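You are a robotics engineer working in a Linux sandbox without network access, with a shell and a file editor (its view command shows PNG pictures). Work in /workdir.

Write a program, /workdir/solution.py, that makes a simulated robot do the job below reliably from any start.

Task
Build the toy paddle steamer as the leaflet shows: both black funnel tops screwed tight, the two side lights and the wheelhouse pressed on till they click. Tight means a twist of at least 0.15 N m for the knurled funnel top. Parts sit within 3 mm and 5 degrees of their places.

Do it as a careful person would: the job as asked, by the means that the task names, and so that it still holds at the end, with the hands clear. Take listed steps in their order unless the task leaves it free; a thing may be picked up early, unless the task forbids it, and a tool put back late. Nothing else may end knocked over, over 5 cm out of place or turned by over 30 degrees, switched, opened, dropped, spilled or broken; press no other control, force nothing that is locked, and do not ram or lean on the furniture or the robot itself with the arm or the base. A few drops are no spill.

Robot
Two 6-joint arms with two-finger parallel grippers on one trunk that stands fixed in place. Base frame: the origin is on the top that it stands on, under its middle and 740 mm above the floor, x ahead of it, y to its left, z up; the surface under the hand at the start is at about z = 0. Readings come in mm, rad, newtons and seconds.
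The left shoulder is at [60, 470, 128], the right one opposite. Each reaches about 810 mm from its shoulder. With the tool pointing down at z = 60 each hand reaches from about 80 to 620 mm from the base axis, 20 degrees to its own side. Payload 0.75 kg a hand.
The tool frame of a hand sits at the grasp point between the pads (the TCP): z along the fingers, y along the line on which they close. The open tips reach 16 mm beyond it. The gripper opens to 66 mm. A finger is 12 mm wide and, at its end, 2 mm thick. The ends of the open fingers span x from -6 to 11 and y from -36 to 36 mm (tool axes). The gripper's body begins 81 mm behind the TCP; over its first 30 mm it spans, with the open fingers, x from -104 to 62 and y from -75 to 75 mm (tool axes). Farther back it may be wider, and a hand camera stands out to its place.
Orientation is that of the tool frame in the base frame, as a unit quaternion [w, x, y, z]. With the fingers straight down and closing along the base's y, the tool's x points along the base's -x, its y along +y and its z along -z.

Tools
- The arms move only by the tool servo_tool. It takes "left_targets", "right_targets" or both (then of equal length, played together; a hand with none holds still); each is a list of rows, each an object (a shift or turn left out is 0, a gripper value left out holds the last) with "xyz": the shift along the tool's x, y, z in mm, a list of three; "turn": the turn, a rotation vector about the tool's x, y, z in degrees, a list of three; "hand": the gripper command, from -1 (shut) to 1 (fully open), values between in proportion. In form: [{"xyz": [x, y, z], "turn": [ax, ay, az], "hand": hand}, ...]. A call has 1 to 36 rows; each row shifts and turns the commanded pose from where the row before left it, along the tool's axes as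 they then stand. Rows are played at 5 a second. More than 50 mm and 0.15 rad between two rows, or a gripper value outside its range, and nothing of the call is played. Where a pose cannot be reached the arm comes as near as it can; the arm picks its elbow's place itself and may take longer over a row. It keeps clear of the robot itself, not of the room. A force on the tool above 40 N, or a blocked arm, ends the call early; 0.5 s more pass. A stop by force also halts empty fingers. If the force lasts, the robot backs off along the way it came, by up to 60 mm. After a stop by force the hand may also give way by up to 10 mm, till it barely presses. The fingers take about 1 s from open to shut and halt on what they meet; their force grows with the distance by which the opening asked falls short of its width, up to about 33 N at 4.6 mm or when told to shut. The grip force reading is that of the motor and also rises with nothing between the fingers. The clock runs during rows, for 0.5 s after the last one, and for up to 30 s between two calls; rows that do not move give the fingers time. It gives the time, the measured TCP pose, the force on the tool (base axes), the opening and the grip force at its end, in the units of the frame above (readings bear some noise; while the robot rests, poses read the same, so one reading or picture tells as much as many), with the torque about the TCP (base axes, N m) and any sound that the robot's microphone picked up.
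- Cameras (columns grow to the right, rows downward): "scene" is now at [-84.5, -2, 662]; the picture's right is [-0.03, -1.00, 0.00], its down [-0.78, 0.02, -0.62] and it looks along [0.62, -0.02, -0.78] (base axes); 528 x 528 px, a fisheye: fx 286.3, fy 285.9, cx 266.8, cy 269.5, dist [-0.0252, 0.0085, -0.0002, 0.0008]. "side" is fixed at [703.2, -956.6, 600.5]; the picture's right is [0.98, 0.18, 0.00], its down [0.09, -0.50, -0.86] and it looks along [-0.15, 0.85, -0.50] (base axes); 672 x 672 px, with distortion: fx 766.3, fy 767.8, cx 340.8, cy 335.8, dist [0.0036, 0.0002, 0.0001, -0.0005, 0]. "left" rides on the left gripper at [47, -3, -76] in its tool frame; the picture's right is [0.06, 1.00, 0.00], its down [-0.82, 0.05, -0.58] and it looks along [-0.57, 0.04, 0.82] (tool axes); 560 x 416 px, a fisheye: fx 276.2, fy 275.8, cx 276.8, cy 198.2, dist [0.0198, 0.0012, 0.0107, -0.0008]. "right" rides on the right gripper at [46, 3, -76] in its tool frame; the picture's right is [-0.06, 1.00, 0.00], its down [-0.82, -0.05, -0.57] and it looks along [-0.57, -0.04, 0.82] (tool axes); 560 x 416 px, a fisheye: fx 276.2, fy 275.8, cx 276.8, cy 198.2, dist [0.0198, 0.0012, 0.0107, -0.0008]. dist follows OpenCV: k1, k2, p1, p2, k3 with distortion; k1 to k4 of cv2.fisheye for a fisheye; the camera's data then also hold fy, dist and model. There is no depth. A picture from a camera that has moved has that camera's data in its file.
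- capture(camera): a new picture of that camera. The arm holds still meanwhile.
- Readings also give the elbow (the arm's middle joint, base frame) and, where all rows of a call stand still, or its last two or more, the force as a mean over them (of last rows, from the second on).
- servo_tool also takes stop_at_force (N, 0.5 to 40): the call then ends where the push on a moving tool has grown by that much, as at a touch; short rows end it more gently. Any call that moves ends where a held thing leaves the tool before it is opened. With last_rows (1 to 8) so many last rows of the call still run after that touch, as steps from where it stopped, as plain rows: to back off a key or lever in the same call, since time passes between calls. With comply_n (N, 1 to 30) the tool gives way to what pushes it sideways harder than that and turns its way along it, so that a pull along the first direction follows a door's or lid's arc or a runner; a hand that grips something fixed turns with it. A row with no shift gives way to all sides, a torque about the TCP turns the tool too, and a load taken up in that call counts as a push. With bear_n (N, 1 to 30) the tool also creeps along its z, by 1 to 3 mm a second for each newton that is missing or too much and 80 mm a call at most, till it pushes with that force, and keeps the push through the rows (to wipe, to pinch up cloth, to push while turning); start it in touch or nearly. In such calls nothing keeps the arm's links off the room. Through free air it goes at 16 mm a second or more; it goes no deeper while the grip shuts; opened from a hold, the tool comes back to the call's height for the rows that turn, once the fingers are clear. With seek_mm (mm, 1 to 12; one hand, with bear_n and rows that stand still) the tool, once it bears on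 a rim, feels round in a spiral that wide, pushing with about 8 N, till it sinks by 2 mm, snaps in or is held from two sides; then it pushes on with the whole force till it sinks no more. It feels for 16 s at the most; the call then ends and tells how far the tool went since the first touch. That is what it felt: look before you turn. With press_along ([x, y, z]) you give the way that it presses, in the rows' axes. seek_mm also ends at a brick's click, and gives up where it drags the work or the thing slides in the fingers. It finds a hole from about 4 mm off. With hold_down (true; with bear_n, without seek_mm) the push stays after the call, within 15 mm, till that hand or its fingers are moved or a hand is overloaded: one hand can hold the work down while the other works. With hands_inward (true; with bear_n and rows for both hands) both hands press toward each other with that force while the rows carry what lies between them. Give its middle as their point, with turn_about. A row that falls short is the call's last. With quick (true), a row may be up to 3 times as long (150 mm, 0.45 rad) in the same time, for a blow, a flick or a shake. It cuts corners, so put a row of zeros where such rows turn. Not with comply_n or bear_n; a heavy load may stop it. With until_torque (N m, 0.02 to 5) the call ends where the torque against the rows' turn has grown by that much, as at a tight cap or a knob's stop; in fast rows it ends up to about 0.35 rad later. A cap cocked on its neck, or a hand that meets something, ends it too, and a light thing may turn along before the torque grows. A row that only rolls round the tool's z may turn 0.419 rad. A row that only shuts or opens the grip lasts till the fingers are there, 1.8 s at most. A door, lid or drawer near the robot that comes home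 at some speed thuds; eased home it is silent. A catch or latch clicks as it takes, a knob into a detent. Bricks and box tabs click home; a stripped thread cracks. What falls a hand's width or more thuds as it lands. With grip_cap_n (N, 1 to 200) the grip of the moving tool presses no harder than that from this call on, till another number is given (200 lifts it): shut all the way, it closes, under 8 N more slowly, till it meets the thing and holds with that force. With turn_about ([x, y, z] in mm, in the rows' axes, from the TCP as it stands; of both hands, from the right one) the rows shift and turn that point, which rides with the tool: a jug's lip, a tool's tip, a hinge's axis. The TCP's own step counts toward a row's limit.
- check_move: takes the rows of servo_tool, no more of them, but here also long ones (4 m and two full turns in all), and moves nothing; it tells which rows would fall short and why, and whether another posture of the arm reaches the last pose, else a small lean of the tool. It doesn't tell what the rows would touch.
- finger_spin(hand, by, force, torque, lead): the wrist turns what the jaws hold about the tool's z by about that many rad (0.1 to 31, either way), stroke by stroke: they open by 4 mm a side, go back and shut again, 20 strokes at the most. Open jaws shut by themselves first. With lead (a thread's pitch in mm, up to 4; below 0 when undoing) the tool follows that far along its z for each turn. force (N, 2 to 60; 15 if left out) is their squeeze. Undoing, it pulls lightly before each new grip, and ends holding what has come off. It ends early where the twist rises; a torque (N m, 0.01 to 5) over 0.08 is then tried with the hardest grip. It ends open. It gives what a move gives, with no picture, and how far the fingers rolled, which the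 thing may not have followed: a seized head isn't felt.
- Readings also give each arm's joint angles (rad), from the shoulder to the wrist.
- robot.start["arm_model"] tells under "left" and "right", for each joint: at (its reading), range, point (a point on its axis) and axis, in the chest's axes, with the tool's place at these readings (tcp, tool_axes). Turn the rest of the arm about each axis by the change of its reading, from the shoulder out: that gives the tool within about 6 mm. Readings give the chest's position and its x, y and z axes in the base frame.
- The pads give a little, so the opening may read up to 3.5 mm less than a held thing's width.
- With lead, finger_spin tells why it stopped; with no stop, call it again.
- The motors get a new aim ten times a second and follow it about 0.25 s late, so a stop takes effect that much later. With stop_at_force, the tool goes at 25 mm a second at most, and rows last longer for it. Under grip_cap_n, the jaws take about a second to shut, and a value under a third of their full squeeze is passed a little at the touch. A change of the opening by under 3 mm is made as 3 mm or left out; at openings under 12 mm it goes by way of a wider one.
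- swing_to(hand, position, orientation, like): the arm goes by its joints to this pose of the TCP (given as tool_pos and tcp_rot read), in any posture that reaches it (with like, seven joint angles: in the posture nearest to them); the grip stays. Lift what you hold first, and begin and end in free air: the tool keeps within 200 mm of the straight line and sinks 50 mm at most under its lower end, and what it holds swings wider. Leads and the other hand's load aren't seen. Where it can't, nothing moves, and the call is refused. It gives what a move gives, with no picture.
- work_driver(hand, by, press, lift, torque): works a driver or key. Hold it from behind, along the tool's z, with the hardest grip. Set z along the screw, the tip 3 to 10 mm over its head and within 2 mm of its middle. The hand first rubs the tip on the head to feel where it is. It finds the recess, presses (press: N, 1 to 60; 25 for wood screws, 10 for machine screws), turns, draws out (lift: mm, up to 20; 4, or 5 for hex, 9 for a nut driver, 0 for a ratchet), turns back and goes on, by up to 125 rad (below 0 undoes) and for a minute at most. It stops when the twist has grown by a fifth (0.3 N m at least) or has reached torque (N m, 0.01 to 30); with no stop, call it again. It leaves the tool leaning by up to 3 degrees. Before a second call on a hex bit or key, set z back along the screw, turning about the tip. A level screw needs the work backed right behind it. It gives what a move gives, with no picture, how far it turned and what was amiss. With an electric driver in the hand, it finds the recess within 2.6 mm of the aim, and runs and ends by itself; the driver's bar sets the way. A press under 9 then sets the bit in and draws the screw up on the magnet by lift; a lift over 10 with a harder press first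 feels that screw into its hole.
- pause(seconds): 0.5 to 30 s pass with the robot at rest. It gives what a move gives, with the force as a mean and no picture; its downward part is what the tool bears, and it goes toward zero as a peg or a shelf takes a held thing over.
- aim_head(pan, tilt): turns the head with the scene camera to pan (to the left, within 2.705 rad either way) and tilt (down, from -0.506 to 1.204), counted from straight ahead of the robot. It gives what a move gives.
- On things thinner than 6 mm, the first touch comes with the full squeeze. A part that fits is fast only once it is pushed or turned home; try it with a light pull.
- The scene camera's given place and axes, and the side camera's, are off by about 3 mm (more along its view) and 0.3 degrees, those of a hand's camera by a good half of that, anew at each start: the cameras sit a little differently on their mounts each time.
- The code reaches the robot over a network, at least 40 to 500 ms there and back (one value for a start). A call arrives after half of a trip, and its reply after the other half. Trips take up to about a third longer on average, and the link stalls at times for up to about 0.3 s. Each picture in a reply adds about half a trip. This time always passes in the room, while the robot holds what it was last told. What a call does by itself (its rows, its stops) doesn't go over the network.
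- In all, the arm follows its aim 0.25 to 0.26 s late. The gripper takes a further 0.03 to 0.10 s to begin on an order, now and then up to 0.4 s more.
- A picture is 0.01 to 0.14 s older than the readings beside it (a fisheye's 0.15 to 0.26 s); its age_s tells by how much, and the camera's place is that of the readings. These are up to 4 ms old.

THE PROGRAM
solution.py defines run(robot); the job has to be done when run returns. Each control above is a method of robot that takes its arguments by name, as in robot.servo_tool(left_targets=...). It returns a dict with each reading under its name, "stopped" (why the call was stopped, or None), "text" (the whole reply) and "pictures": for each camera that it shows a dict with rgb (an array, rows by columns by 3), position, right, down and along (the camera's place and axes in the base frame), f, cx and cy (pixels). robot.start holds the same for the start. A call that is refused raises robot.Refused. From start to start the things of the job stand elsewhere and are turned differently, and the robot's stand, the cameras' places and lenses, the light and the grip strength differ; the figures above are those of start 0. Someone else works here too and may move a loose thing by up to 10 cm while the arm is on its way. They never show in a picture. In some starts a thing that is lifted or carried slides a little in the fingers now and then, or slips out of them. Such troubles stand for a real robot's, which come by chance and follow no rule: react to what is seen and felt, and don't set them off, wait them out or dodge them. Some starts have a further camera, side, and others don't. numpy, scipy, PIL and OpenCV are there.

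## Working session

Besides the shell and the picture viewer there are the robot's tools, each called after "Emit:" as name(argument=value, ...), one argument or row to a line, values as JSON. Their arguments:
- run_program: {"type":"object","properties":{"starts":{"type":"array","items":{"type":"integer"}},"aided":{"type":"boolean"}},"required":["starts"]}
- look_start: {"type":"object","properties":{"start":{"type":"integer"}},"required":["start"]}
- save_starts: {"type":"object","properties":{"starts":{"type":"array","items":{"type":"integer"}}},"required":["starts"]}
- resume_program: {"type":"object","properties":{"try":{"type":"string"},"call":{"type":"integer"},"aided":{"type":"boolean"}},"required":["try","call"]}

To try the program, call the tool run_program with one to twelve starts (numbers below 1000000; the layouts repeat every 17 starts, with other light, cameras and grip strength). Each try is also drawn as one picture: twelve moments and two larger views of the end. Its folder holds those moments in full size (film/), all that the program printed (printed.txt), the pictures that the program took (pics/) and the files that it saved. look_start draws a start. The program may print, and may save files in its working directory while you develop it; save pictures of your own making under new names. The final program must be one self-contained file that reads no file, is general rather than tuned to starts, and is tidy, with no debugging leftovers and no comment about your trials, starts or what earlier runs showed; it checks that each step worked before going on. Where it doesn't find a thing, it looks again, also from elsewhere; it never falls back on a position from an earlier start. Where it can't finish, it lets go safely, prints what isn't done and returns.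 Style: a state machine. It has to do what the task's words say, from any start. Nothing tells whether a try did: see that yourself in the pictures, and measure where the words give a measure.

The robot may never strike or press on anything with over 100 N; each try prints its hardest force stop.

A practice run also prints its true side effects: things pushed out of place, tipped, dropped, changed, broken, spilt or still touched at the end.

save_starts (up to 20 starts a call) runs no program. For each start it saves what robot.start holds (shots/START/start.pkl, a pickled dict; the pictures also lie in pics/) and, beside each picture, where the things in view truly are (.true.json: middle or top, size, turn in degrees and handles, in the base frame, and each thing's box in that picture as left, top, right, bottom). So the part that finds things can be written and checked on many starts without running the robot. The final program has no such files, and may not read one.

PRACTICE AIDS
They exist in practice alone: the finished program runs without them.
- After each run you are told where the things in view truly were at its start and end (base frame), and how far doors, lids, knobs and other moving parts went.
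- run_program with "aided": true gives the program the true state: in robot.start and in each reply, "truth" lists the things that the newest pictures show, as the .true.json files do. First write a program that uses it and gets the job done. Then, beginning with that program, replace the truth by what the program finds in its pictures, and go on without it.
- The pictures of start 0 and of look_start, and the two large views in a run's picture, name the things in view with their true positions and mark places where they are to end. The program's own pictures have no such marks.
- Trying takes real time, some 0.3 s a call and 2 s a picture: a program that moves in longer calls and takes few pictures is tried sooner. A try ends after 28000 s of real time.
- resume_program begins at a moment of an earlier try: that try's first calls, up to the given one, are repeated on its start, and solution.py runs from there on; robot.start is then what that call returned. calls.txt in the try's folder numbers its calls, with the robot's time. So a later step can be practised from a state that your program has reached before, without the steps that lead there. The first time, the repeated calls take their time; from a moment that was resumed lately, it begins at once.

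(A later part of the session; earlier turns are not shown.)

```bash
cd /workdir; cat src/j_plan.py src/l_drive.py
```

```text
# ---------------------------------------------------------------------------
# Planning: postures, paths, grips and places to set things down
# ---------------------------------------------------------------------------

HAND_RADII = BALLS[:, 3] + np.interp(-BALLS[:, 2], (-5, 80), (0, 4))
BODY_RADII = np.r_[HAND_RADII, LINK_RADII]
PARKED = solve(pose((300, 0, 110)) @ DOWN)
LIFT, DRAW_IN = np.array([0, -1, 0, 0, 1, 0]), np.array([0, -1, 1, 0, 0, 0])
ASCENTS, DETOURS = (0, 35, 70, 110, 160), np.array([(0, 0), (0.15, 0), (0, 0.35), (0.2, 0.5), (0.4, 0.8)])
SPARE_TO_TAKE, SPARE_TO_LEAVE = 10.0, 8.0
WORST_COST, RESTAGING_COST, BRUSHING_COST = 9.0, 3.5, 100.0
RAKE = 60.0


def opened(width, spare):
    return np.minimum(width + spare, FULL_OPENING)


def awkwardness(arm, q, care=0):
    """How little the arm likes these postures; infinite where it cannot take them.

    Work that needs care is best done upright, with no load on the soft roll joint of the forearm.
    """
    lean = np.arccos(np.clip(-chain(q + arm.joints.offset)[6][..., 2, 2], -1, 1))
    cost = ((np.maximum(0.8 - q[..., 2], 0) / 0.25) ** 2 + (0.6 + care) * q[..., 3] ** 2 + (q[..., 5] / 3) ** 2
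            + (np.maximum(0.7 - q[..., 4], 0) / 0.3) ** 2 + (np.maximum(q[..., 4] - 1.9, 0) / 0.15) ** 2
            + (np.maximum(np.abs(q[..., 5]) - 2.6, 0) / 0.2) ** 2 + (1.8 + care / 2) * lean ** 2
            + (np.maximum(220 - wrist_reach(q), 0) / 35) ** 2)
    return np.where(arm.leeway(q) > 0, cost, np.inf)


def crowding(gap):
    """The cost of the gaps that the balls of a hand leave; no move is planned that would brush against something."""
    graze = np.maximum(0.8 - gap.min(-1), 0)
    cost = np.minimum(0.25 * np.exp(-np.maximum(gap, 0) / 2.5).sum(-1), 4) + 3 * graze + BRUSHING_COST * (graze > 2)
    return np.where(graze < 4.5, cost, np.inf)


def densely(corners, spacing=7.0):
    """Postures along straight lines between the corners, about so many mm apart."""
    legs = [np.linspace(a, b, 2 + int(norm((b - a) * (600, 600, 400, 250, 250, 120)) / spacing))[1:]
            for a, b in zip(corners, corners[1:])]
    return np.vstack([corners[0]] + legs)


def ascent(arm, q, height):
    """Postures that raise the tool straight up, and lean it outward where the arm would not reach."""
    T = arm.frames(q)[2]
    axis = unit(np.cross(T[:3, 3] - arm.shoulder[:3, 3], UP))
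    heights, leans = np.meshgrid(np.linspace(0, height, 1 + int(np.ceil(height / 15))), np.arange(0, 1, 0.02), indexing="ij")
    options = arm.angles(nudged(T, np.concatenate([heights[..., None] * UP, leans[..., None] * axis], -1)))
    able = options[..., 2] > min(0.7, q[2]) - 0.01
    postures = options[np.arange(len(options)), able.argmax(1)]
    return np.vstack([q, postures[(arm.leeway(postures) > 0) & able.any(1)]])


class Carry:
    """How to take a thing, and where to set it down on the way if it cannot go straight to its seat."""

    def __init__(self, arm, thing, costs, onward, stop=None):
        total = costs + onward
        same, number = np.unravel_index(total.argmin(), total.shape)
        self.arm, self.thing, self.stop, self.cost = arm, thing, stop, total.min()
        self.grip, self.width = thing.kind.same[same] @ thing.kind.grips[number], thing.kind.widths[number]


class Planner:
    """Chooses the cheapest moves; when restless, as after a failure, it blurs the costs to find others."""

    def __init__(self, world):
        self.world = world
        self.restless, self.random = 0, np.random.default_rng(0)

    def balls(self, arm, q, opening):
        return np.concatenate([apply(arm.frames(q)[2], hand_centres(opening)), arm.link_centres(q)], -2)

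    def gaps(self, centres, radii, placed, most=12.0):
        return np.minimum(gaps(placed, centres, radii, most), centres[..., 2] - radii)

    def rate(self, arm, stages, widths, spare, placed, care=0):
        """The cost of each of many moves through the stages; they grip at the first, and look from the last."""
        q = arm.angles(np.array(stages))
        cost = awkwardness(arm, q, care).max(0)
        able = cost < WORST_COST
        q, widths = q[:, able], np.broadcast_to(widths, cost.shape)[able]
        centres = np.concatenate([self.balls(arm, q, opened(widths, spare)), self.balls(arm, q[:1], widths)])
        cost[able] += crowding(self.gaps(centres, BODY_RADII, placed).min(0))
        sight = apply(stages[-1][able], np.linspace(arm.mount[:3, 3], TIP, 10)[:-1])
        cost[able] += 0.2 * (12 - np.maximum(gaps(placed, sight, 0, 12.0).min(-1), 0))
        return np.where(able, cost + self.restless * self.random.random(cost.shape) ** 0.3, np.inf)

    def rate_visits(self, arm, thing, tools, widths, spare, rise, care):
        """The cost of backing off from each tool pose, and of rising from it."""
        stages = [tools, backed(tools, 20), backed(tools, thing.kind.hover), raised(tools, rise / 2), raised(tools, rise)]
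        return self.rate(arm, stages, widths, spare, self.world.placed(thing), care)

    def grip_costs(self, arm, thing, T, spare, rise, care=0, tilt=np.eye(4)):
        """The costs of a thing's grips when it is at a pose, for each of its poses that look the same."""
        kind = thing.kind
        own = gaps([(kind.shape, np.eye(4))], apply(kind.grips, hand_centres(opened(kind.widths, spare))), HAND_RADII)
        tools = (T @ kind.same @ tilt)[:, None] @ kind.grips
        costs = self.rate_visits(arm, thing, tools, kind.widths, spare, rise, care)
        return costs + np.where(own.min(1) > 1, kind.dislikes / 2, np.inf)

    def rise(self, thing):
        """How far a thing has to be lifted to be clear of whatever it lies in."""
        heights = np.arange(0, 150, 5.0)
        points = apply(raised(thing.pose(), heights), thing.kind.probes)
        near = gaps(self.world.placed(thing), points, 0).min(1) < 9
        return max(25.0, heights[near].max(initial=0) + 5)

    def seat_costs(self, arm, step):
        """The least cost of seating a step's part, for each of its grips."""
        thing, seat = self.world.things[step.part], self.world.seat(step)
        costs = np.min([self.grip_costs(arm, thing, raised(seat, drop), SPARE_TO_LEAVE, step.slide + 12 - drop, step.care).min(0)
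                        + drop / 8 for drop in {0, step.drop / 2, step.drop}], 0)
        return np.where((thing.kind.grips[:, 2, 2] < -0.999) | (step.fastening != SCREWED), costs, np.inf)

    def stops(self, thing):
        """Poses in which a thing could be set down for a new grip: near either arm, and between them."""
        x, y = grid(np.arange(330, 620, 20), np.arange(-700, 701, 20))
        reach = np.array([np.hypot(x - arm.shoulder[0, 3], y - arm.shoulder[1, 3]) for arm in self.world.arms])
        way = np.hypot(x - thing.pose()[0, 3], y - thing.pose()[1, 3])
        found = []
        for rest in thing.kind.rests:
            for yaw in [0] if thing.kind.round and rest[2, 2] > 0.5 else rad(np.arange(0, 360, 45)):
                poses = pose(np.c_[x, y, 0 * x]) @ turn(2, yaw) @ rest
                probes = thing.kind.probes[::1 + len(thing.kind.probes) // 25]
                room = gaps(self.world.placed(thing), apply(poses, probes), 0, 60.0).min(1)
                for unhandy in (*np.abs(reach - 400), reach.max(0)):
                    cost = np.where(room > 20, 0.3 * unhandy + 0.05 * way - room, np.inf)
                    found += [poses[cost.argmin()]] * bool(cost.min() < np.inf)
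        return found

    def carry(self, step):
        """The first leg of the cheapest way to bring a step's part to its seat; None if there is none."""
        arms, thing = self.world.arms, self.world.things[step.part]
        here = [self.grip_costs(arm, thing, thing.pose(), SPARE_TO_TAKE, self.rise(thing)) for arm in arms]
        seat = np.array([self.seat_costs(arm, step) for arm in arms])
        options = [Carry(arm, thing, here[n], seat[n]) for n, arm in enumerate(arms)]
        stands_alone = thing.kind != MAST and thing.parent is None
        if min(option.cost for option in options) > RESTAGING_COST + 1 and seat.min() < BRUSHING_COST and stands_alone:
            stops = self.stops(thing)
            leaving = np.array([[np.min([self.grip_costs(arm, thing, stop, SPARE_TO_LEAVE, 25, 0, tilt).min(0) + cost
                                         for tilt, cost in thing.kind.landings(stop)], 0) for arm in arms] for stop in stops])
            taking = np.array([[self.grip_costs(arm, thing, stop, SPARE_TO_TAKE, 25).min(0) for arm in arms] for stop in stops])
            onward = (taking + seat).min((1, 2))
            onward = np.minimum(onward, ((taking[:, None] + leaving).min((2, 3)) + onward).min(1) + RESTAGING_COST)
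            options += [Carry(arm, thing, here[n], leaving[k, n] + onward[k] + RESTAGING_COST, stop)
                        for k, stop in enumerate(stops) for n, arm in enumerate(arms)]
        best = min(options, key=lambda option: option.cost)
        return best if best.cost < BRUSHING_COST else None

    def raking(self, thing):
        """An arm, a tool pose with the fingertips on top of a thing, and a shift that draws it out into the open."""
        T, kind, placed = thing.pose(), thing.kind, self.world.placed(thing)
        crown = np.r_[apply(T, kind.shape.centre)[:2], apply(T, kind.probes)[:, 2].max()]
        bearing, lean = grid(rad(np.arange(0, 360, 20)), rad(np.arange(0, 56, 9)))
        shifts = RAKE * turn(2, bearing)[:, :3, 0]
        way = pose(np.multiply.outer((0.15, 0.5, 1), shifts)) @ raised(T, 3)
        room = gaps(placed, apply(way, kind.probes), 0, 40.0).min(-1)
        best = BRUSHING_COST, None, None, None
        for arm in self.world.arms:
            out = crown - arm.shoulder[:3, 3]
            tools = pose(crown) @ turn(2, heading(out)) @ turn(1, -lean) @ DOWN @ pose(-TIP)
            cost = self.rate(arm, [raised(tools, 6), raised(pose(shifts) @ tools, 6), raised(tools, 35)], 0, 0, placed)
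            cost += np.where(room.min(0) > -1, shifts @ unit(out) / 25 - room[1:].sum(0) / 20, np.inf)
            if cost.min() < best[0]:
                best = cost.min(), arm, tools[cost.argmin()], shifts[cost.argmin()]
        return best[1:]

    def placings(self, arm, goals, rise, care):
        """Of goals for the held thing, each a pose, a tilt from it and a cost, the few that suit the hand best."""
        thing = arm.held
        options = [(T @ same, tilt, cost) for T, tilt, cost in goals for same in thing.kind.same]
        poses, tilts, costs = map(np.array, zip(*options))
        costs = costs + self.rate_visits(arm, thing, poses @ tilts @ inverse(thing.local), arm.width, SPARE_TO_LEAVE, rise, care)
        return [(poses[k], tilts[k]) for k in np.argsort(costs)[:6] if costs[k] < np.inf]

    def viewpoint(self, point, distance, tried=(), arms=None):
        """An arm and a tool pose for a clear look at a point, unlike the camera places already tried."""
        best = np.inf, None, None
        placed = self.world.placed()
        for arm in arms or self.world.arms:
            swing, lean, far = grid(rad(np.arange(-60, 61, 20)), rad(np.arange(0, 56, 9)), distance * np.array([1, 1.3]))
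            azimuth = heading(point - arm.shoulder[:3, 3]) + swing
            tools = backed(pose(point) @ turn(2, azimuth) @ turn(1, -lean) @ DOWN, far)
            q = arm.angles(tools)
            eyes = (tools @ arm.camera.local)[:, :3, 3]
            cost = awkwardness(arm, q) + far / distance
            cost += np.where(self.gaps(self.balls(arm, q, FULL_OPENING), BODY_RADII, placed, 25.0).min(1) > 20, 0, np.inf)
            for eye in tried:
                cost += 4 * np.exp(-(np.linalg.norm(eyes - eye, axis=1) / 70) ** 2)
            for k in np.flatnonzero(cost < np.inf):
                sight = point - eyes[k]
                cost[k] += 3 * (Hits(placed, eyes[k], unit(sight)[None]).depth[0] < norm(sight) - 40)
            if cost.min() < best[0]:
                best = cost.min(), arm, tools[cost.argmin()]
        return best[1:]

    def peek(self, arm, over):
        """A tool pose near one over the boat, from which the held part hides less of the boat."""
        world, thing = self.world, arm.held
        shift, spin = grid(np.arange(-80, 81, 20.0), np.arange(-0.9, 1, 0.3))
        twists = np.c_[np.outer(shift, world.hull.pose()[:3, 1]), np.outer(spin, UP)]
        stages = [nudged(over, share * twists) for share in (0.5, 1)]
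        placed = world.placed(thing)
        cost = 0.3 * self.rate(arm, stages, arm.width, 0, placed) + np.abs(shift) / 150 + np.abs(spin) / 3
        room = gaps(placed, apply(np.array(stages) @ thing.local, thing.kind.probes), 0).min((0, 2))
        points = apply(inverse(stages[-1] @ arm.mount) @ world.hull.pose(), HULL.probes)
        rays = unit(points).reshape(-1, 3)
        near = [(shape, inverse(arm.camera.pose()) @ T) for shape, T in [thing.placed()] + arm.placed()[3:]]
        shown = (Hits(near, np.zeros(3), rays).body < 0) & (rays[:, 2] > 0.7) & (np.abs(rays[:, 1]) < 0.62)
        worth = (shown.reshape(len(shift), -1) / (points ** 2).sum(2)).sum(1)
        return stages[-1][np.where(room > 6, cost - np.log(worth + 1e-6), np.inf).argmin()]

    def path(self, arm, goal, opening):
        """Postures, one for each row, that take an arm and its load to a goal; slow where it is tight."""
        world = self.world
        load = [arm.held] if arm.held else []
        placed = world.placed(*load) + world.other(arm).placed()
        floor = 40 if world.things["mast"].found else 100
        radii = np.r_[BODY_RADII, np.full(sum(len(thing.kind.probes) for thing in load), 2.0)]
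        lowest = np.where(radii > 30, 0, radii + floor)
        best = -np.inf, None
        for up, down, detour in sorted(zip(*grid(ASCENTS, ASCENTS, range(len(DETOURS)))), key=lambda k: np.dot(k, (1, 1, 60))):
            up, down = (densely(ascent(arm, q, height)) for q, height in ((arm.q, up), (goal, down)))
            aside = np.clip(np.array([up[-1], down[-1]]) + DETOURS[detour] @ [LIFT, DRAW_IN], LOWEST - 0.05, HIGHEST)
            q = np.vstack([up, densely([up[-1], *aside, down[-1]]), down[::-1]])
            if wrist_reach(q).min() < min(100, *wrist_reach(q[[0, -1]])):
                continue
            tools = arm.frames(q)[2]
            centres = np.concatenate([self.balls(arm, q, opening)]
                                     + [apply(tools @ thing.local, thing.kind.probes) for thing in load], 1)
            clear = gaps(placed, centres, radii, 60.0).min(1)
            gap = np.minimum(clear, (centres[..., 2] - lowest).min(1))
            steps = np.linalg.norm(np.diff(centres, axis=0), axis=2).max(1)
            way = np.r_[0, np.cumsum(steps)]
            needed = np.minimum(18, np.minimum(gap[0] + 0.15 * way, gap[-1] + 0.15 * (way[-1] - way)) - 2.5)
            upright = np.r_[:len(up), -len(down):0]
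            needed[upright] = np.minimum(needed[upright], 4)
            margin = (gap - needed).min()
            if margin > best[0] and clear.min() > min(3, clear[0], clear[-1]) - 2.5:
                best = margin, q, tools, steps / (9 + 0.6 * np.maximum(gap[1:], 0))
            if best[0] >= 0:
                break
        if best[0] < -12:
            return None
        _, q, tools, rows = best
        turns = np.linalg.norm(rotvec(tools[1:, :3, :3] @ np.swapaxes(tools[:-1, :3, :3], 1, 2)), axis=1)
        clock = np.r_[0, np.cumsum(np.maximum(rows, turns / 0.125) + 1e-6)]
        ticks = np.linspace(0, clock[-1], 2 + int(clock[-1]))[1:]
        return np.array([np.interp(ticks, clock, angles) for angles in q.T]).T


# ---------------------------------------------------------------------------
# Moving an arm whose joints sag and stick
# ---------------------------------------------------------------------------

MOST_ROWS = 36
LIGHT_GRIP, FULL_GRIP = 16, 200
SNUG_TWIST, TIGHT_TWIST = 0.09, 0.22
RUB_STROKE = 3.5


class Setback(Exception):
    """Something did not go as planned; the job takes stock and tries again."""


class NoPath(Setback):
    pass


def play(q):
    """How far each joint may stay behind its aim before it moves; more where it bears more."""
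    reach = np.linalg.norm(chain(q)[6][..., :2, 3], axis=-1)
    return (np.multiply.outer(np.maximum(reach - 300, 0), [0, 0.0275, 0.013, 0, 0, 0]) + [5.7, 6, 4.5, 1.5, 1.5, 2.5]) / 1000


def sag(q):
    """How far the aim has to lead the joints for the arm's own weight."""
    return play(q) * [0, -1, -1, 0, 0, 0] + [0, -0.007, -0.0045, 0, 0.001, 0]


def rows_through(aims):
    """Rows for servo_tool that lead through joint angles, split where they would be too long."""
    poses = chain(aims)[6]
    rows = []
    for k, move in enumerate(inverse(poses[:-1]) @ poses[1:]):
        count = 1 + int(max(norm(move[:3, 3]) / 47, norm(rotvec(move[:3, :3])) / 0.14))
        part = chain(np.linspace(aims[k], aims[k + 1], count + 1))[6]
        rows += [{"xyz": T[:3, 3].tolist(), "turn": np.degrees(rotvec(T[:3, :3])).tolist()}
                 for T in inverse(part[:-1]) @ part[1:]]
    return rows


class Drive:
    """Commands one arm. A joint follows its aim with a bias, and with some play on each change of direction."""

    def __init__(self, robot, world, arm):
        self.robot, self.world, self.arm = robot, world, arm
        self.aim, self.bias, self.edge = arm.q, np.zeros(6), np.zeros(6)
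        self.heard, self.drags = "", []

    def call(self, control, **arguments):
        try:
            reply = getattr(self.robot, control)(**arguments)
        except self.robot.Refused as refusal:
            raise Setback(str(refusal))
        for arm in self.world.arms:
            arm.note(reply)
        self.heard += str(reply.get("heard", ""))
        return reply

    def servo(self, rows, **options):
        """Plays rows; the aim is lost where they are stopped or fall short."""
        for first in range(0, len(rows), MOST_ROWS):
            reply = self.call("servo_tool", **{self.arm.name + "_targets": rows[first:first + MOST_ROWS]}, **options)
            if reply["stopped"] or "out of reach" in reply["text"]:
                self.fix_aim()
                if reply["stopped"] or len(rows) > 4:
                    raise Setback(reply["stopped"] or "out of reach")
        return reply

    def command(self, aims, opening=None, **options):
        rows = rows_through(np.vstack([self.aim, aims]))
        if opening is not None:
            rows[0]["hand"] = 2 * float(opening) / FULL_OPENING - 1
        self.aim = aims[-1]
        self.servo(rows, **options)

    def fingers(self, opening, force=FULL_GRIP):
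        self.servo([{"hand": 2 * float(opening) / FULL_OPENING - 1}], grip_cap_n=force)

    def roll(self, angle):
        """Rolls the hand about its own axis, and tells by how much the twist exceeds that of free turning."""
        count = 1 + int(abs(angle) / 0.35)
        self.aim = self.aim + np.r_[np.zeros(5), angle]
        self.edge[5] = np.sign(angle)
        reply = self.servo([{"turn": [0, 0, float(np.degrees(angle / count))]}] * count)
        twist = -np.dot(reply[self.arm.name + "_torque"], self.arm.tool.pose()[:3, 2])
        excess = twist - np.median(self.drags or twist)
        if angle > 0 and excess < SNUG_TWIST:
            self.drags.append(twist)
        return excess

    def lead(self, q):
        return q + sag(q) + self.bias + self.edge * play(q)

    def learn_bias(self, gain):
        error = self.aim - self.lead(self.arm.q)
        if np.abs(error).max() > 0.07:
            self.fix_aim()
        else:
            self.bias = np.clip(self.bias + gain * error, -0.045, 0.045)

    def fix_aim(self):
        """Sets the arm's aim outright, to stay where it is; rows only ever shift the aim."""
        self.aim, self.edge = self.arm.q, np.zeros(6)
        aim = self.lead(self.arm.q)
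        T = self.arm.shoulder @ chain(aim)[6]
        x, y, z, w = Rotation.from_matrix(T[:3, :3]).as_quat().tolist()
        with suppress(Setback):
            self.call("swing_to", hand=self.arm.name, position=T[:3, 3].tolist(), orientation=[w, x, y, z],
                      like=self.arm.readings)
            self.aim = aim

    def travel(self, path, opening=None):
        """Goes through free air along postures, one for each row."""
        moves = np.diff(np.vstack([self.arm.q, path]), axis=0)
        edges = np.clip(moves / 0.02, -0.7, 0.7)
        self.edge = edges[-1]
        self.command(path + sag(path) + self.bias + edges * play(path), opening)
        self.learn_bias(0.3)

    def slide(self, T, pace=8.0, opening=None, free=True, **options):
        """Moves the tool in a straight line to a pose, by so many mm a row, as far as the arm reaches."""
        arm = self.arm
        start = arm.tool.pose()
        twist = difference(T, start)
        shares = np.linspace(0, 1, 2 + int(max(norm(twist[:3]), 100 * norm(twist[3:])) / pace))[1:]
        path = arm.angles(nudged(start, np.outer(shares, twist)))
        able = (arm.leeway(path) > min(arm.leeway(arm.q), 0) - 0.05) & (np.abs(path - arm.q).max(1) < 1.5)
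        path = path[np.logical_and.accumulate(able)] if able[0] else arm.q[None]
        change = path[-1] - arm.q
        self.edge = np.where(np.abs(change) > 0.2 * play(arm.q), np.sign(change), self.edge)
        self.command(self.lead(path), opening, **options)
        if free:
            self.learn_bias(0.5)

    def miss(self, T, point):
        """How far a point that rides with the tool is from its place at a pose; sideways counts most."""
        now = self.arm.tool.pose()
        off = apply(T, point) - apply(now, point)
        return max(norm(off[:2]), abs(off[2]) / 3, 35 * norm(difference(T, now)[3:]))

    def settle(self, T, tolerance, point=TIP, tries=6):
        """Corrects the tool's pose till it is within a tolerance; the wrist alone makes the finest moves."""
        arm = self.arm
        for attempt in range(tries):
            if self.miss(T, point) < tolerance * (1 + 0.12 * attempt):
                break
            now = arm.tool.pose()
            off = apply(T, point) - apply(now, point)
            wrist = self.jacobian(apply(now, point))[:, 3:5]
            turns = np.linalg.solve(wrist[:2].T @ wrist[:2] + 400 * np.eye(2), wrist[:2].T @ off[:2])
            twist = wrist @ turns
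            rest = max(norm(off[:2] - twist[:2]), abs(off[2] - twist[2]) / 3,
                       35 * norm(difference(T, now)[3:] - twist[3:]))
            if rest < 0.85 * tolerance:
                self.command((self.aim + np.r_[0, 0, 0, turns, 0])[None])
            else:
                self.slide(T)

    def jacobian(self, point):
        """How each joint moves a point that rides with the tool."""
        arm = self.arm
        frames = [pose(-point) @ arm.base.local @ T for T in chain(arm.q + arm.joints.offset)]
        return joint_twists(frames)

    def give(self):
        """By how many mm the tool yields to one newton from below."""
        return (self.jacobian(self.arm.tool.pose()[:3, 3])[2] ** 2 / STIFFNESS).sum()

    def push(self, point, force, rows=2):
        """Leans straight down on a point of whatever the hand touches, by aiming each joint past its place."""
        q = self.arm.q
        strain = -force * self.jacobian(point)[2] / STIFFNESS
        self.edge = np.where(np.abs(strain) > 0.2 * play(q), np.sign(strain), 0)
        self.command(np.linspace(self.aim, self.lead(q) + strain, rows + 1)[1:])

    def rub(self, point, aside):
        """Rubs a point to and fro with the wrist, while the soft forearm draws it so many mm aside."""
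        levers = np.linalg.norm(self.jacobian(point)[:3, 3:5], axis=0)
        turns = np.c_[np.full(12, aside), RUB_STROKE * np.sin(np.arange(1, 13) * np.pi / 2 - np.pi / 4)] / levers
        self.command(self.aim + np.pad(turns, ((0, 1), (3, 1))))
```

```bash
cd /workdir; cat src/e_parts.py src/f_belief.py; cat w/lg.sh; cat w/dev.py
```

```text
# ---------------------------------------------------------------------------
# The toy's parts (x toward the bow, z up), how they rest and how to hold them
# ---------------------------------------------------------------------------

DOWN = turn(1, np.pi)
SPINS = turn(2, rad(np.arange(0, 360, 15)))
HALF_TURNS = turn(2, np.array([0, np.pi]))
NO_TURN = np.eye(4)[None]
PAD_MIDDLE = 3.0


class Kind:
    """A sort of thing: its shape, the patches of paint that give it away, and its grips.

    A patch is {paint: (x, z, area)}. A pinch is (x, z, width, dislike); depth is how far
    along the fingers it lies. A thing without spins is round, and with a length it can also
    be held end to end. Rough is how far the shape may be from the real one.
    """

    def __init__(self, shape, patches, pinches=(), depth=13, spins=None, rests=(), rough=0.15, length=0,
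                 across=PAD_MIDDLE, hover=45.0):
        self.shape, self.patches, self.rough, self.hover = shape, patches, rough, hover
        self.large = bool(shape.radius > 65)
        self.round = spins is None and bool(pinches)
        self.same = SPINS if self.round else NO_TURN
        self.rests = [raised(T, -apply(T, shape.points)[:, 2].min()) for T in rests or [np.eye(4)]]
        self.probes = shape.points[np.unique(shape.points // 9, axis=0, return_index=True)[1]]
        if pinches:
            spins = NO_TURN if spins is None else spins
            tilts = rad(np.arange(-140, 141, 10) if self.round else np.arange(-60, 61, 10))
            pinch, spin, tilt = grid(np.arange(len(pinches)), np.arange(len(spins)), tilts)
            x, z, self.widths, self.dislikes = np.array(pinches, float)[pinch].T
            self.grips = pose(np.c_[x, 0 * x, z]) @ spins[spin] @ turn(1, -tilt) @ DOWN
            if length:
                ends = pose((0, 0, length / 2)) @ turn(0, np.array([1, -1]) * np.pi / 2) @ DOWN
                self.grips = np.concatenate([self.grips, ends])
                self.widths, self.dislikes = np.r_[self.widths, length, length], np.r_[self.dislikes, 1, 1]
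            self.grips = self.grips @ pose((-across, 0, -depth))

    def landings(self, rest):
        """Tilts from a resting pose at which a thing may be let go, with their costs; it rights itself."""
        if not self.round or rest[2, 2] < 0.5:
            return [(UPRIGHT, 0.5 * self.round)]
        radius = self.shape.high[0]
        angle = min(0.35, 0.55 * np.arctan2(radius, self.shape.centre[2]))
        return [(UPRIGHT, 0)] + [(raised(turn(1, side * angle), radius * np.sin(angle)), 0.8) for side in (-1, 1)]


UPRIGHT, LYING, INVERTED = np.eye(4), turn(1, np.pi / 2), turn(1, np.pi)
ROD_X, ROD_TOP, TRAY_FLOOR = 28, 134.5, 4
ROD_HOLES = [(-ROD_X, 0, 4.9, HOLE), (ROD_X, 0, 4.9, HOLE)]
BOILER_HOLE = (0, 0, 14.7, HOLE)


def hull_shape():
    plan = np.array(mirrored([(-88, 50), (75, 50), (95, 48), (117, 42.7), (140, 33.1), (156, 23.3),
                              (165, 16.3), (174.8, 0)]))
    inset = np.c_[np.where(plan[:, 0] > 150, 1, -1 * (plan[:, 0] < 0)), np.sign(plan[:, 1])]
    solids = [prism(plan, 20.4, 33, BLUE, BOILER_HOLE, (57, 40, 9.3, RED), (57, -40, 9.3, GREEN)),
              prism(plan - inset, 0, 30, RED)]
    for side in (-1, 1):
        fork = (side * 28.4, side * 41.3)
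        solids += [box((-144, -88), fork, (6.5, 24.5), RED), box((-144, -134.5), fork, (24.5, 37), RED),
                   box((-123, -88), fork, (24.5, 32.5), RED), rod(3.1, 33, 42, STEEL, 57, side * 40),
                   Lathe([(0, 33, STEEL), (4.55, 33, STEEL), (4.55, 123, STEEL), (4, 124, STEEL),
                          (4, ROD_TOP - 1, STEEL), (3, ROD_TOP, STEEL), (0, ROD_TOP, STEEL)], side * ROD_X, 0, 3)]
    return Shape(*solids)


def deck_shape():
    plan = mirrored([(-82.2, 29.2), (110, 29.2), (124, 27.9), (135, 23.8), (147, 16.6), (154, 9.8), (158.8, 0)])
    socket = Lathe([(0, 8, TAN), (7.6, 8, TAN), (7.6, 27.4, TAN), (4.3, 27.4, TAN), (0, 27.4, HOLE)], 139.3)
    return Shape(prism(plan, 0, 8, TAN, BOILER_HOLE, *ROD_HOLES), socket,
                 rod(3, 8, 15.7, TAN, -69), rod(3, 8, 15.7, TAN, 108))


def tray_shape(x, y, *fittings):
    walls = [box((12 - x, x - 12), (side * y, side * (y - 3)), (1, 13.1), TEAL, spacing=7) for side in (-1, 1)]
    walls += [box((side * x, side * (x - 3)), (12 - y, y - 12), (1, 13.1), TEAL, spacing=7) for side in (-1, 1)]
    return Shape(prism(rounded(-x, x, y, 12), 0, TRAY_FLOOR, TEAL, spacing=7), *walls, *fittings)


def lathe(*profile, spacing=2.0):
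    return Shape(Lathe(profile, spacing=spacing))


def flat_pinches(places, middle, z, width):
    return [(x, z, width, ((x - middle) / 45) ** 2) for x in places]


def light_kind(paint):
    shape = lathe((0, 0, HOLE), (3.5, 0, HOLE), (7.9, 0, paint), (7.9, 15, paint), (5.8, 21.7, paint),
                  (0, 22.8, paint), spacing=1.5)
    return Kind(shape, {paint: (0, 11, 300)}, [(0, 10, 16, 0)], rests=[UPRIGHT, LYING], length=22.8)


def figure_kind(paint, cap):
    shape = lathe((0, 0, paint), (9.25, 0, paint), (9.25, 14.4, paint), (7.2, 24, paint), (8, 26.5, SKIN),
                  (8, 32, SKIN), (8.4, 32.1, WHITE), (cap, 37.5, WHITE), (0, 37.5, WHITE))
    return Kind(shape, {paint: (0, 11, 280)}, [(0, 13, 18.5, 0), (0, 33, 16.5, 1.5)], rests=[UPRIGHT, LYING])


def mast_shape():
    pole = Lathe([(0, 0, WHITE), (4, 0, WHITE), (4, 45.5, WHITE), (8.8, 45.5, BLUE), (8.8, 57.7, BLUE),
                  (4, 57.7, BLUE), (4, 99, WHITE), (3, 100, WHITE), (0, 100, WHITE)])
    flag = [(x, y, z) for x, z in ((-3, 78), (-3, 96), (-28, 87)) for y in (-0.5, 0.5)]
    return Shape(pole, Block(flag, RED, spacing=2))


HULL = Kind(hull_shape(), {BLUE: (30, 32, 20000)},
            [(x, z, 9.1, z / 80 + 3 * (x < 0)) for x in (-ROD_X, ROD_X) for z in (52, 97, 132.5)], 8, SPINS)
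BOILER = Kind(lathe((0, 0, GREY), (13.8, 0, GREY), (13.8, 35.5, GREY), (10.8, 41, GREY), (6.1, 41, GREY),
                    (0, 41, ORANGE)), {ORANGE: (0, 41, 115), GREY: (0, 21, 950)}, [(0, 31, 28, 0)], rests=[UPRIGHT, LYING])
WHEEL = Kind(Shape(rod(23.2, -24.7, 24.7, YELLOW, spacing=3), rod(4.1, 24.7, 41, WHITE), rod(4.1, -41, -24.7, WHITE)),
             {YELLOW: (0, 0, 2200)}, [(0, 0, 46, 0)], depth=3, rests=[LYING], rough=0.3)
WHEEL.same = np.concatenate([SPINS, INVERTED @ SPINS])
DECK = Kind(deck_shape(), {TAN: (35, 7, 11000)}, flat_pinches(range(-60, 106, 15), 35, 3.5, 58.4), 15, HALF_TURNS)
CABIN = Kind(Shape(prism(rounded(-46.2, 88.1, 23.2, 6), 0, 34, WHITE, BOILER_HOLE, *ROD_HOLES)),
             {WHITE: (23, 25, 6500)}, flat_pinches(range(-30, 76, 15), 25, 22, 46.4), 13, HALF_TURNS)
ROOF = Kind(Shape(prism(rounded(-52, 94.1, 28, 7.7), 0, 7.2, BLUE, *ROD_HOLES), rod(3.8, 7.2, 17.3, BLUE, 72)),
            {BLUE: (21, 6, 7500)}, flat_pinches(range(-30, 76, 15), 21, 3.0, 56), 15, HALF_TURNS)
FUNNEL = Kind(lathe((0, 0, HOLE), (5, 0, HOLE), (11.8, 0, YELLOW), (11.8, 39, YELLOW), (10.8, 40, YELLOW),
                    (5, 40, YELLOW), (0, 40, HOLE)),
              {YELLOW: (0, 20, 800)}, [(0, 24, 23.6, 0)], rests=[UPRIGHT, LYING])
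TOP = Kind(lathe(*[(r, z, GLOSSY_BLACK) for r, z in ((0, 0), (14.25, 0), (14.25, 14.5), (13.2, 15.5), (0, 15.5))]),
           {BLACK: (0, 8, 720), GLOSSY_BLACK: (0, 8, 720)}, [(0, 8, 28.5, 0)], depth=11, rests=[UPRIGHT, LYING],
           across=0, hover=30)
HOUSE = Kind(lathe((0, 0, PALE), (16.4, 0, PALE), (16.4, 11.7, PALE), (16.4, 21.6, BLACK), (16.4, 24.2, PALE),
                   (17.4, 24.2, RED), (17.4, 25.4, RED), (8.3, 29, RED), (0, 29.8, RED)),
             {RED: (0, 27, 780)}, [(0, 12, 32.8, 0)], rests=[UPRIGHT, LYING])
RING = Kind(lathe(*[(12.7 + 4.5 * np.sin(a), 4.5 - 4.5 * np.cos(a), ORANGE) for a in np.linspace(0, 2 * np.pi, 17)]),
            {ORANGE: (0, 4.5, 650)}, [(0, 3.5, 34, 0)], depth=15)
MAST = Kind(mast_shape(), {BLUE: (0, 52, 250)}, [(0, 51, 17.6, 0), (0, 70, 8, 1.5)], spins=SPINS)
SMALL_TRAY = Kind(tray_shape(130.3, 100.2, rod(9, 4, 24, TEAL, -92, 60)), {TEAL: (0, 5, 42000)}, rough=3)
BIG_TRAY = Kind(tray_shape(145, 133.2), {TEAL: (0, 5, 50000)}, rough=3)
EASEL = Kind(Shape(box((0, 188), (-210, 210), (0, 2), PALE, spacing=8),
                   Block([(x + t, y, z) for x, z in ((188, 0), (44, 260)) for t in (0, 3) for y in (-210, 210)],
                         PALE, spacing=8)), {PALE: (70, 2, 55000)}, rough=3)
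BIN = Kind(Shape(Block([(x, y, 0) for x, y in rounded(-119, 119, 77, 20)]
                       + [(x, y, 60) for x, y in rounded(-135, 135, 106, 25)], BLUE, spacing=8),
                 box((-115, 115), (-85, 85), (55, 72), UNSEEN, spacing=30)), {BLUE: (0, 35, 35000)}, rough=5)
TRAYS = (SMALL_TRAY, BIG_TRAY)
FURNITURE = TRAYS + (EASEL, BIN)

THINGS = {
    "hull": HULL, "big tray": BIG_TRAY, "small tray": SMALL_TRAY, "easel": EASEL, "first bin": BIN, "second bin": BIN,
    "boiler": BOILER, "paddle wheel": WHEEL, "deck": DECK, "cabin": CABIN, "roof": ROOF,
    "green light": light_kind(GREEN), "red light": light_kind(RED), "aft funnel": FUNNEL, "fore funnel": FUNNEL,
    "aft top": TOP, "fore top": TOP, "wheelhouse": HOUSE, "sailor": figure_kind(GREEN, 6.6),
    "captain": figure_kind(BLUE, 8.3), "life ring": RING, "mast": MAST,
}


class Step:
    """One step of the leaflet: a part's seat on another, and how far it slides down to get there.

    Drop is how much of that way it may go on its own where the fingers cannot follow.
    """

    def __init__(self, part, base, place, slide, fastening=None, drop=0, axes=UPRIGHT):
        self.part, self.base, self.seat = part, base, pose(place) @ axes
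        self.slide, self.fastening, self.drop = slide, fastening, drop
        self.care = 6 if fastening else 1


PRESSED, SCREWED = "pressed", "screwed"
HULL_STEPS = [
    Step("boiler", "hull", (0, 0, 20.4), 12.6, drop=8),
    Step("paddle wheel", "hull", (-128.2, 0, 29), 30, axes=turn(0, np.pi / 2)),
    Step("green light", "hull", (57, -40, 33), 9, PRESSED),
    Step("red light", "hull", (57, 40, 33), 9, PRESSED),
    Step("deck", "hull", (0, 0, 33.6), ROD_TOP - 33.6, drop=8),
    Step("cabin", "hull", (0, 0, 41.7), ROD_TOP - 41.7),
    Step("roof", "hull", (0, 0, 76.2), ROD_TOP - 76.2, drop=4),
]
TOPSIDE_STEPS = [
    Step("aft funnel", "hull", (-ROD_X, 0, 83.5), ROD_TOP - 83.5),
    Step("fore funnel", "hull", (ROD_X, 0, 83.5), ROD_TOP - 83.5),
    Step("aft top", "hull", (-ROD_X, 0, 123.5), ROD_TOP - 123.5, SCREWED),
    Step("fore top", "hull", (ROD_X, 0, 123.5), ROD_TOP - 123.5, SCREWED),
    Step("wheelhouse", "roof", (72, 0, 7.2), 10.1, PRESSED),
    Step("sailor", "deck", (-69, 0, 8), 7.7),
    Step("captain", "deck", (108, 0, 8), 7.7),
    Step("life ring", "deck", (139.3, 0, 8), 19.4, drop=12),
    Step("mast", "deck", (139.3, 0, 8), 19.4),
]
STEPS = HULL_STEPS + TOPSIDE_STEPS


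# ---------------------------------------------------------------------------
# Belief: one Kalman filter over the arms' errors, the cameras and all things
# ---------------------------------------------------------------------------

class Belief:
    """The joint uncertainty of all frames; each frame keeps its own best guess."""

    def __init__(self):
        self.frames = []
        self.cov = np.zeros((0, 0))

    def enrol(self, frame):
        self.frames.append(frame)
        self.cov = np.pad(self.cov, (0, 6))
        return slice(len(self.cov) - 6, len(self.cov))

    def relative(self, thing, camera):
        """How the errors move a thing, about its own origin, in a camera's axes."""
        about = twist_map(thing.pose()[:3, 3], camera.pose()[:3, :3])
        return np.linalg.solve(about, thing.slope() - camera.slope())

    def learn(self, slope, noise, weight, pull):
        """Takes in a measurement of slope @ errors, given as information matrix and vector.

        A large correction leaves a little doubt behind, as the slopes hold only nearby.
        """
        shared = self.cov @ slope.T
        gain = shared @ np.linalg.inv(np.eye(len(slope)) + weight @ (slope @ shared + noise))
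        self.cov -= gain @ weight @ shared.T
        self.cov = (self.cov + self.cov.T) / 2
        change = gain @ pull
        self.cov += np.diag((0.06 * change) ** 2)
        for frame in self.frames:
            frame.nudge(change[frame.span])


class Frame:
    """An uncertain pose, relative to a parent frame or to the robot's base."""

    lenience = 0.0

    def __init__(self, belief, parent=None, local=np.eye(4), sigma=0.0):
        self.belief, self.span = belief, belief.enrol(self)
        self.put(parent, local, sigma)

    def put(self, parent, local, sigma, axes=np.eye(3)):
        self.parent, self.local = parent, local
        self.belief.cov[self.span] = self.belief.cov[:, self.span] = 0
        self.loosen(sigma, axes)

    def loosen(self, sigma, axes=np.eye(3)):
        root = twist_map(np.zeros(3), axes) * sigma
        self.belief.cov[self.span, self.span] += root @ root.T

    def pose(self):
        return self.local if self.parent is None else self.parent.pose() @ self.local

    def rides_on(self, other):
        return self.parent is not None and (self.parent is other or self.parent.rides_on(other))

    def slope(self):
        """How the errors move this frame, as a twist about the base origin."""
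        above = np.eye(4) if self.parent is None else self.parent.pose()
        slope = np.zeros((6, len(self.belief.cov))) if self.parent is None else self.parent.slope()
        slope[:, self.span] = self.own_slope(above)
        return slope

    def own_slope(self, above):
        return twist_map(apply(above, self.local[:3, 3]), above[:3, :3])

    def nudge(self, change):
        self.local = nudged(self.local, change)


class Thing(Frame):
    def __init__(self, belief, name, kind):
        super().__init__(belief)
        self.name, self.kind = name, kind
        self.found, self.trust = False, 0.0

    def placed(self):
        return self.kind.shape, self.pose()

    def jolt(self):
        """How far a knock may shift it: on its floor, on the boat, or between the fingers."""
        if self.parent is None:
            return resting_sigmas(self.kind, self.local, 4) / (1, 1, 1, 1, 1, 3)
        return sigmas(2, 0.05) if isinstance(self.parent, Thing) else sigmas((3, 0.2, 3), (0.03, 0.2, 0.03))


def sigmas(shift, angle):
    return np.r_[np.broadcast_to(shift, 3), np.broadcast_to(angle, 3)].astype(float)


def resting_sigmas(kind, T, shift):
    """How far a thing that rests on a floor may be from a guess."""
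    yaw = 0.001 if kind.round and abs(T[2, 2]) > 0.7 else 0.12 if kind.large else 0.3
    if kind in (DECK, ROOF):
        return sigmas((shift, shift, 5), (0.06, 0.06, yaw))
    if kind.round:
        return sigmas((shift, shift, 0.6), (0.02, 0.02, yaw))
    return sigmas((shift, shift, 0.3), (0.003, 0.003, yaw))
#!/bin/bash
# lg.sh RUN from to [all]
f=/workdir/runs/$1/dev.txt
if [ "$4" = all ]; then awk -F'[][ ]' -v a=$2 -v b=$3 '$2>=a && $2<=b' $f | cut -c1-${5:-170}
else awk -F'[][ ]' -v a=$2 -v b=$3 '$2>=a && $2<=b' $f | grep -v "   slide\|   travel\|   fingers\|   roll\|   push\|settled" | cut -c1-${4:-170}; fi


# ======================= development layer =======================
import base64, io, os, pickle, sys, time, traceback, zlib
np.set_printoptions(precision=1, suppress=True, linewidth=220)
DEV = dict(calls=0, t=0.0, log=[], pics=0, states=0, F=dict(left=0, right=0))
def dlog(*a):
    with open("dev.txt", "a") as f:
        print("[%d %.0f]" % (DEV["calls"], DEV["t"]), *a, file=f)
def shared_objects():
    out = {}
    for name, kind in THINGS.items():
        out["k" + name] = kind
    for n, step in enumerate(STEPS):
        out["s%d" % n] = step
    return out
class DevPickler(pickle.Pickler):
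    def __init__(self, f):
        super().__init__(f); self.ids = {id(v): k for k, v in shared_objects().items()}
    def persistent_id(self, o):
        if isinstance(o, Spy): return "robot"
        return self.ids.get(id(o))
    def reducer_override(self, o):
        if isinstance(o, type) and globals().get(o.__name__) is o and o.__module__ == Job.__module__:
            return (eval, ("__import__('builtins').DEVNS[%r]" % o.__name__,))
        return NotImplemented
class DevUnpickler(pickle.Unpickler):
    def __init__(self, f, robot):
        super().__init__(f); self.robot = robot
    def persistent_load(self, k):
        return self.robot if k == "robot" else shared_objects()[k]
import builtins
builtins.DEVNS = globals()
def dump_job(job, state):
    f = io.BytesIO(); DevPickler(f).dump((job, state, DEV["calls"], DEV["pics"])); return f.getvalue()
def load_job(data, robot):
    return DevUnpickler(io.BytesIO(data), robot).load()
class Spy:
    def __init__(self, robot):
        self.robot, self.start, self.Refused = robot, robot.start, robot.Refused
    def __getattr__(self, name):
        def call(**k):
            r = getattr(self.robot, name)(**k)
            DEV["calls"] += 1; DEV["t"] = r.get("t", DEV["t"])
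            if "left_ft_force" in r: DEV["F"] = {h: np.array(r[h + "_ft_force"]) for h in ("left", "right")}
            light = {a: b for a, b in r.items() if a != "pictures"}
            if name == "capture":
                light["pictures"] = {c: {a: b for a, b in p.items() if a != "rgb"} for c, p in r["pictures"].items()}
            with open("calls.pkl", "ab") as f: pickle.dump((DEV["calls"], name, k, light), f)
            odd = [l for l in r["text"].split("\n") if any(w in l.lower() for w in ("sound", "reach", "click", "thud", "heard", "short"))]
            if r.get("stopped") or odd or name == "finger_spin": dlog("   !!", name, r.get("stopped"), odd if name != "finger_spin" else r["text"][:260].replace("\n", "|"))
            return r
        return call
def draw(view, k=2):
    im = cv2.resize((np.clip(view.picture.rgb, 0, 1)[:, :, ::-1] * 255).astype(np.uint8), None, fx=k, fy=k, interpolation=cv2.INTER_CUBIC)
    for th, f in view.fits.items():
        if not f.count: continue
        for p, dd, ww in zip(f.outline.pixels, f.misfit, f.sure):
            cv2.circle(im, tuple(int(round(v * k + (k - 1) / 2)) for v in p), 1, (0, 0, 255) if ww == 0 else (0, 255, 0) if abs(dd) < .8 else (255, 0, 255), -1)
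        p = f.outline.pixels.mean(0) * k
        cv2.putText(im, f'{th.name[:9]} {f.score:.2f}', (int(p[0]) + 8, int(p[1])), 0, .45, (0, 255, 255) if f.good else (0, 0, 255), 1, cv2.LINE_AA)
    return im
def brief(view):
    return " ".join(f'{th.name.replace(" ", "")[:7]}:{f.score:.2f}{"" if f.good else "!"}' for th, f in view.fits.items() if f.count)
def wrap_method(cls, name, after, before=None):
    old = getattr(cls, name)
    def new(self, *a, **k):
        pre = before(self, *a, **k) if before else None
        out = old(self, *a, **k)
        after(self, out, pre, *a, **k)
        return out
    new.__name__ = name
    setattr(cls, name, new)
def after_look(job, view, pre, arm):
    DEV["pics"] += 1
    cv2.imwrite("v%03d.jpg" % DEV["pics"], draw(view), [cv2.IMWRITE_JPEG_QUALITY, 88])
    now = {t.name for t in job.world.known()}
    dlog("  look v%03d" % DEV["pics"], arm.name, brief(view), *(["+%s" % sorted(now - pre)] if now - pre else []), *(["-%s" % sorted(pre - now)] if pre - now else []))
def before_look(job, arm):
    open("w%03d.pkl" % (DEV["pics"] + 1), "wb").write(zlib.compress(dump_job(job, "look"), 1))
    return {t.name for t in job.world.known()}
wrap_method(Job, "look", after_look, before_look)
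def off(drive, T):
    return apply(drive.arm.tool.pose(), TIP) - apply(T, TIP)
wrap_method(Drive, "slide", lambda d, o, p, T, *a, **k: dlog("    slide", d.arm.name[0], "by", -p, "off", off(d, T), "ang %.0f" % (1000 * norm(difference(T, d.arm.tool.pose())[3:])), "F", DEV["F"][d.arm.name], *([] if k.get("free", True) else ["touch"])), lambda d, T, *a, **k: off(d, T))
wrap_method(Drive, "travel", lambda d, o, p, path, *a, **k: dlog("    travel", d.arm.name[0], len(path), "at", d.arm.tool.pose()[:3, 3].round(), "q", (d.arm.q * 100).round().astype(int), "off", off(d, d.arm.frames(path[-1])[2]), "bias", (d.bias * 1000).round().astype(int)))
wrap_method(Drive, "push", lambda d, o, p, pt, f, *a, **k: dlog("    push", f, "moved", d.arm.tool.pose()[:3, 3] - p, "F", DEV["F"][d.arm.name]), lambda d, *a, **k: d.arm.tool.pose()[:3, 3])
wrap_method(Drive, "fix_aim", lambda d, o, p: dlog("    fix_aim"))
wrap_method(Planner, "peek", lambda s, T, p, arm, over: dlog("  peek", difference(T, over) * (1, 1, 1, 57, 57, 57)))
wrap_method(Drive, "roll", lambda d, o, p, a: dlog("    roll %.2f -> %.2f q6 %.2f w %.1f" % (a, o, d.arm.q[5], d.arm.width), "base %.2f" % np.median(d.drags or 0), DEV["F"][d.arm.name], d.arm.tool.pose()[:3, 3]))
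wrap_method(Drive, "fingers", lambda d, o, p, w, *a: dlog("    fingers", round(float(w), 1), "->", d.arm.width))
def say_carry(c):
    if c is None: return "None"
    T = c.thing.pose() @ c.grip
    return f"{c.thing.name} {c.arm.name} cost {c.cost:.1f} lean {np.degrees(np.arccos(-T[2, 2])):.0f} griptilt {np.degrees(np.arccos(np.clip(-c.grip[2, 2], -1, 1))):.0f} w {c.width} at {T[:3, 3].round()} stop {None if c.stop is None else (c.stop[:3, 3].round(), c.stop[:3, 2].round(1))}"
wrap_method(Planner, "carry", lambda s, c, p, step: dlog("  plan", say_carry(c), "%.1fs" % (time.process_time() - p)), lambda *a: time.process_time())
def stations(course):
    return None if course is None else (len(course), [np.r_[T[:2, 3], np.degrees(heading(T[:3, 0]))].round() for T in course[[0, -1]]])
def ends(c): return None if c is None else (len(c), [(v * (1, 1, 57.3)).round() for v in c[[0, -1]]])
wrap_method(Harbour, "course", lambda s, c, p, steps, h: c[0] < s.costs(s.now[None], steps)[0] and dlog("  course", h, ends(c[1]), "cost %.1f now %.1f" % (c[0], s.costs(s.now[None], steps)[0]), "%.1fs" % (time.process_time() - p)), lambda *a: time.process_time())
wrap_method(Harbour, "towing", lambda s, c, p, *a: dlog("  towing", say_carry(c[0]), ends(c[1])))
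wrap_method(View, "reconsider", lambda s, c, p, th: c and dlog("  FLIPPED", th.name))
def seat_errors(job):
    out = []
    for step in STEPS:
        th = job.world.things[step.part]
        if th.rides_on(job.world.hull):
            seat = job.world.seat(step)
            out.append((step.part, job.world.hull.pose()[:3, :3].T @ (th.pose()[:3, 3] - seat[:3, 3]), round(float(np.degrees(between(th.pose()[:3, 2], seat[:3, 2]))), 1)))
    return out
def dev_run(job, state):
    began = time.time()
    while state:
        name = state.__name__
        DEV["states"] += 1
        open("s%04d_%s.pkl" % (DEV["calls"], name), "wb").write(zlib.compress(dump_job(job, name), 1))
        dlog(name.upper(), job.todo[0].part if job.todo else "", "try %.1f" % job.tries, "h %.1f" % job.height() if job.todo else "", station(job.world.hull.pose()) * (1, 1, 57.3))
        if dev_stop(job, name): break
        try:
            state = state()
        except Setback as e:
            dlog("SETBACK", e); print("setback", DEV["calls"], name, job.todo[0].part if job.todo else "", str(e)[:70])
            state = job.recover
        pass
    dlog("END", seat_errors(job))
    print("t %.0f calls %d pics %d real %.0f left %d" % (DEV["t"], DEV["calls"], DEV["pics"], time.time() - began, len(job.todo)))
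def dev_stop(job, name):
    return False
RESUME = None
def run(robot):
    spy = Spy(robot)
    try:
        if RESUME:
            job, name, DEV["calls"], DEV["pics"] = load_job(zlib.decompress(base64.b64decode(RESUME[min(RESUME, key=lambda t: abs(t - robot.start["t"]))])), spy)
            job.setbacks = 0
            for d in job.drives.values(): d.drags = getattr(d, "drags", [])
            for arm in job.world.arms:
                if arm.name + "_width" in robot.start: arm.note(robot.start)
        else:
            job, name = Job(spy), "survey"
        dev_run(job, getattr(job, name))
    except Exception:
        dlog(traceback.format_exc()); print(traceback.format_exc()[-600:])
wrap_method(Drive, "settle", lambda d, o, p, T, tol, point=TIP, *a, **k: dlog("    settled", tol, "in", DEV["calls"] - p, "off", apply(d.arm.tool.pose(), point) - apply(T, point), "ang %.0f" % (1000 * norm(difference(T, d.arm.tool.pose())[3:]))), lambda *a, **k: DEV["calls"])
wrap_method(Job, "lower", lambda j, o, p, rim, end: dlog("  lower from %.1f to %.1f" % (rim, end), o, "h %.1f" % j.height(), "xy", (j.part.pose() - j.world.seat(j.step))[:2, 3]))
wrap_method(View, "hunt", lambda v, o, p, th: dlog("  hunt", th.name, v.saw(th), station(th.pose())))
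def say_seat(w, out, pre, step):
    th, seat = w.things[step.part], w.seat(step)
    dlog("  seated", out, w.hull.pose()[:3, :3].T @ (th.pose()[:3, 3] - seat[:3, 3]), round(float(np.degrees(between(th.pose()[:3, 2], seat[:3, 2]))), 1))
wrap_method(World, "seated", say_seat)
wrap_method(Drive, "rub", lambda d, o, p, pt, a: dlog("    rub", a, "moved", apply(d.arm.tool.pose(), p) - pt, "F", DEV["F"][d.arm.name]), lambda d, pt, a: apply(inverse(d.arm.tool.pose()), pt))
wrap_method(Job, "coax", lambda j, o, p: dlog("  coax from %.1f" % p, o, "h %.1f" % j.height(), "xy", (j.part.pose() - j.world.seat(j.step))[:2, 3]), lambda j: j.height())
```

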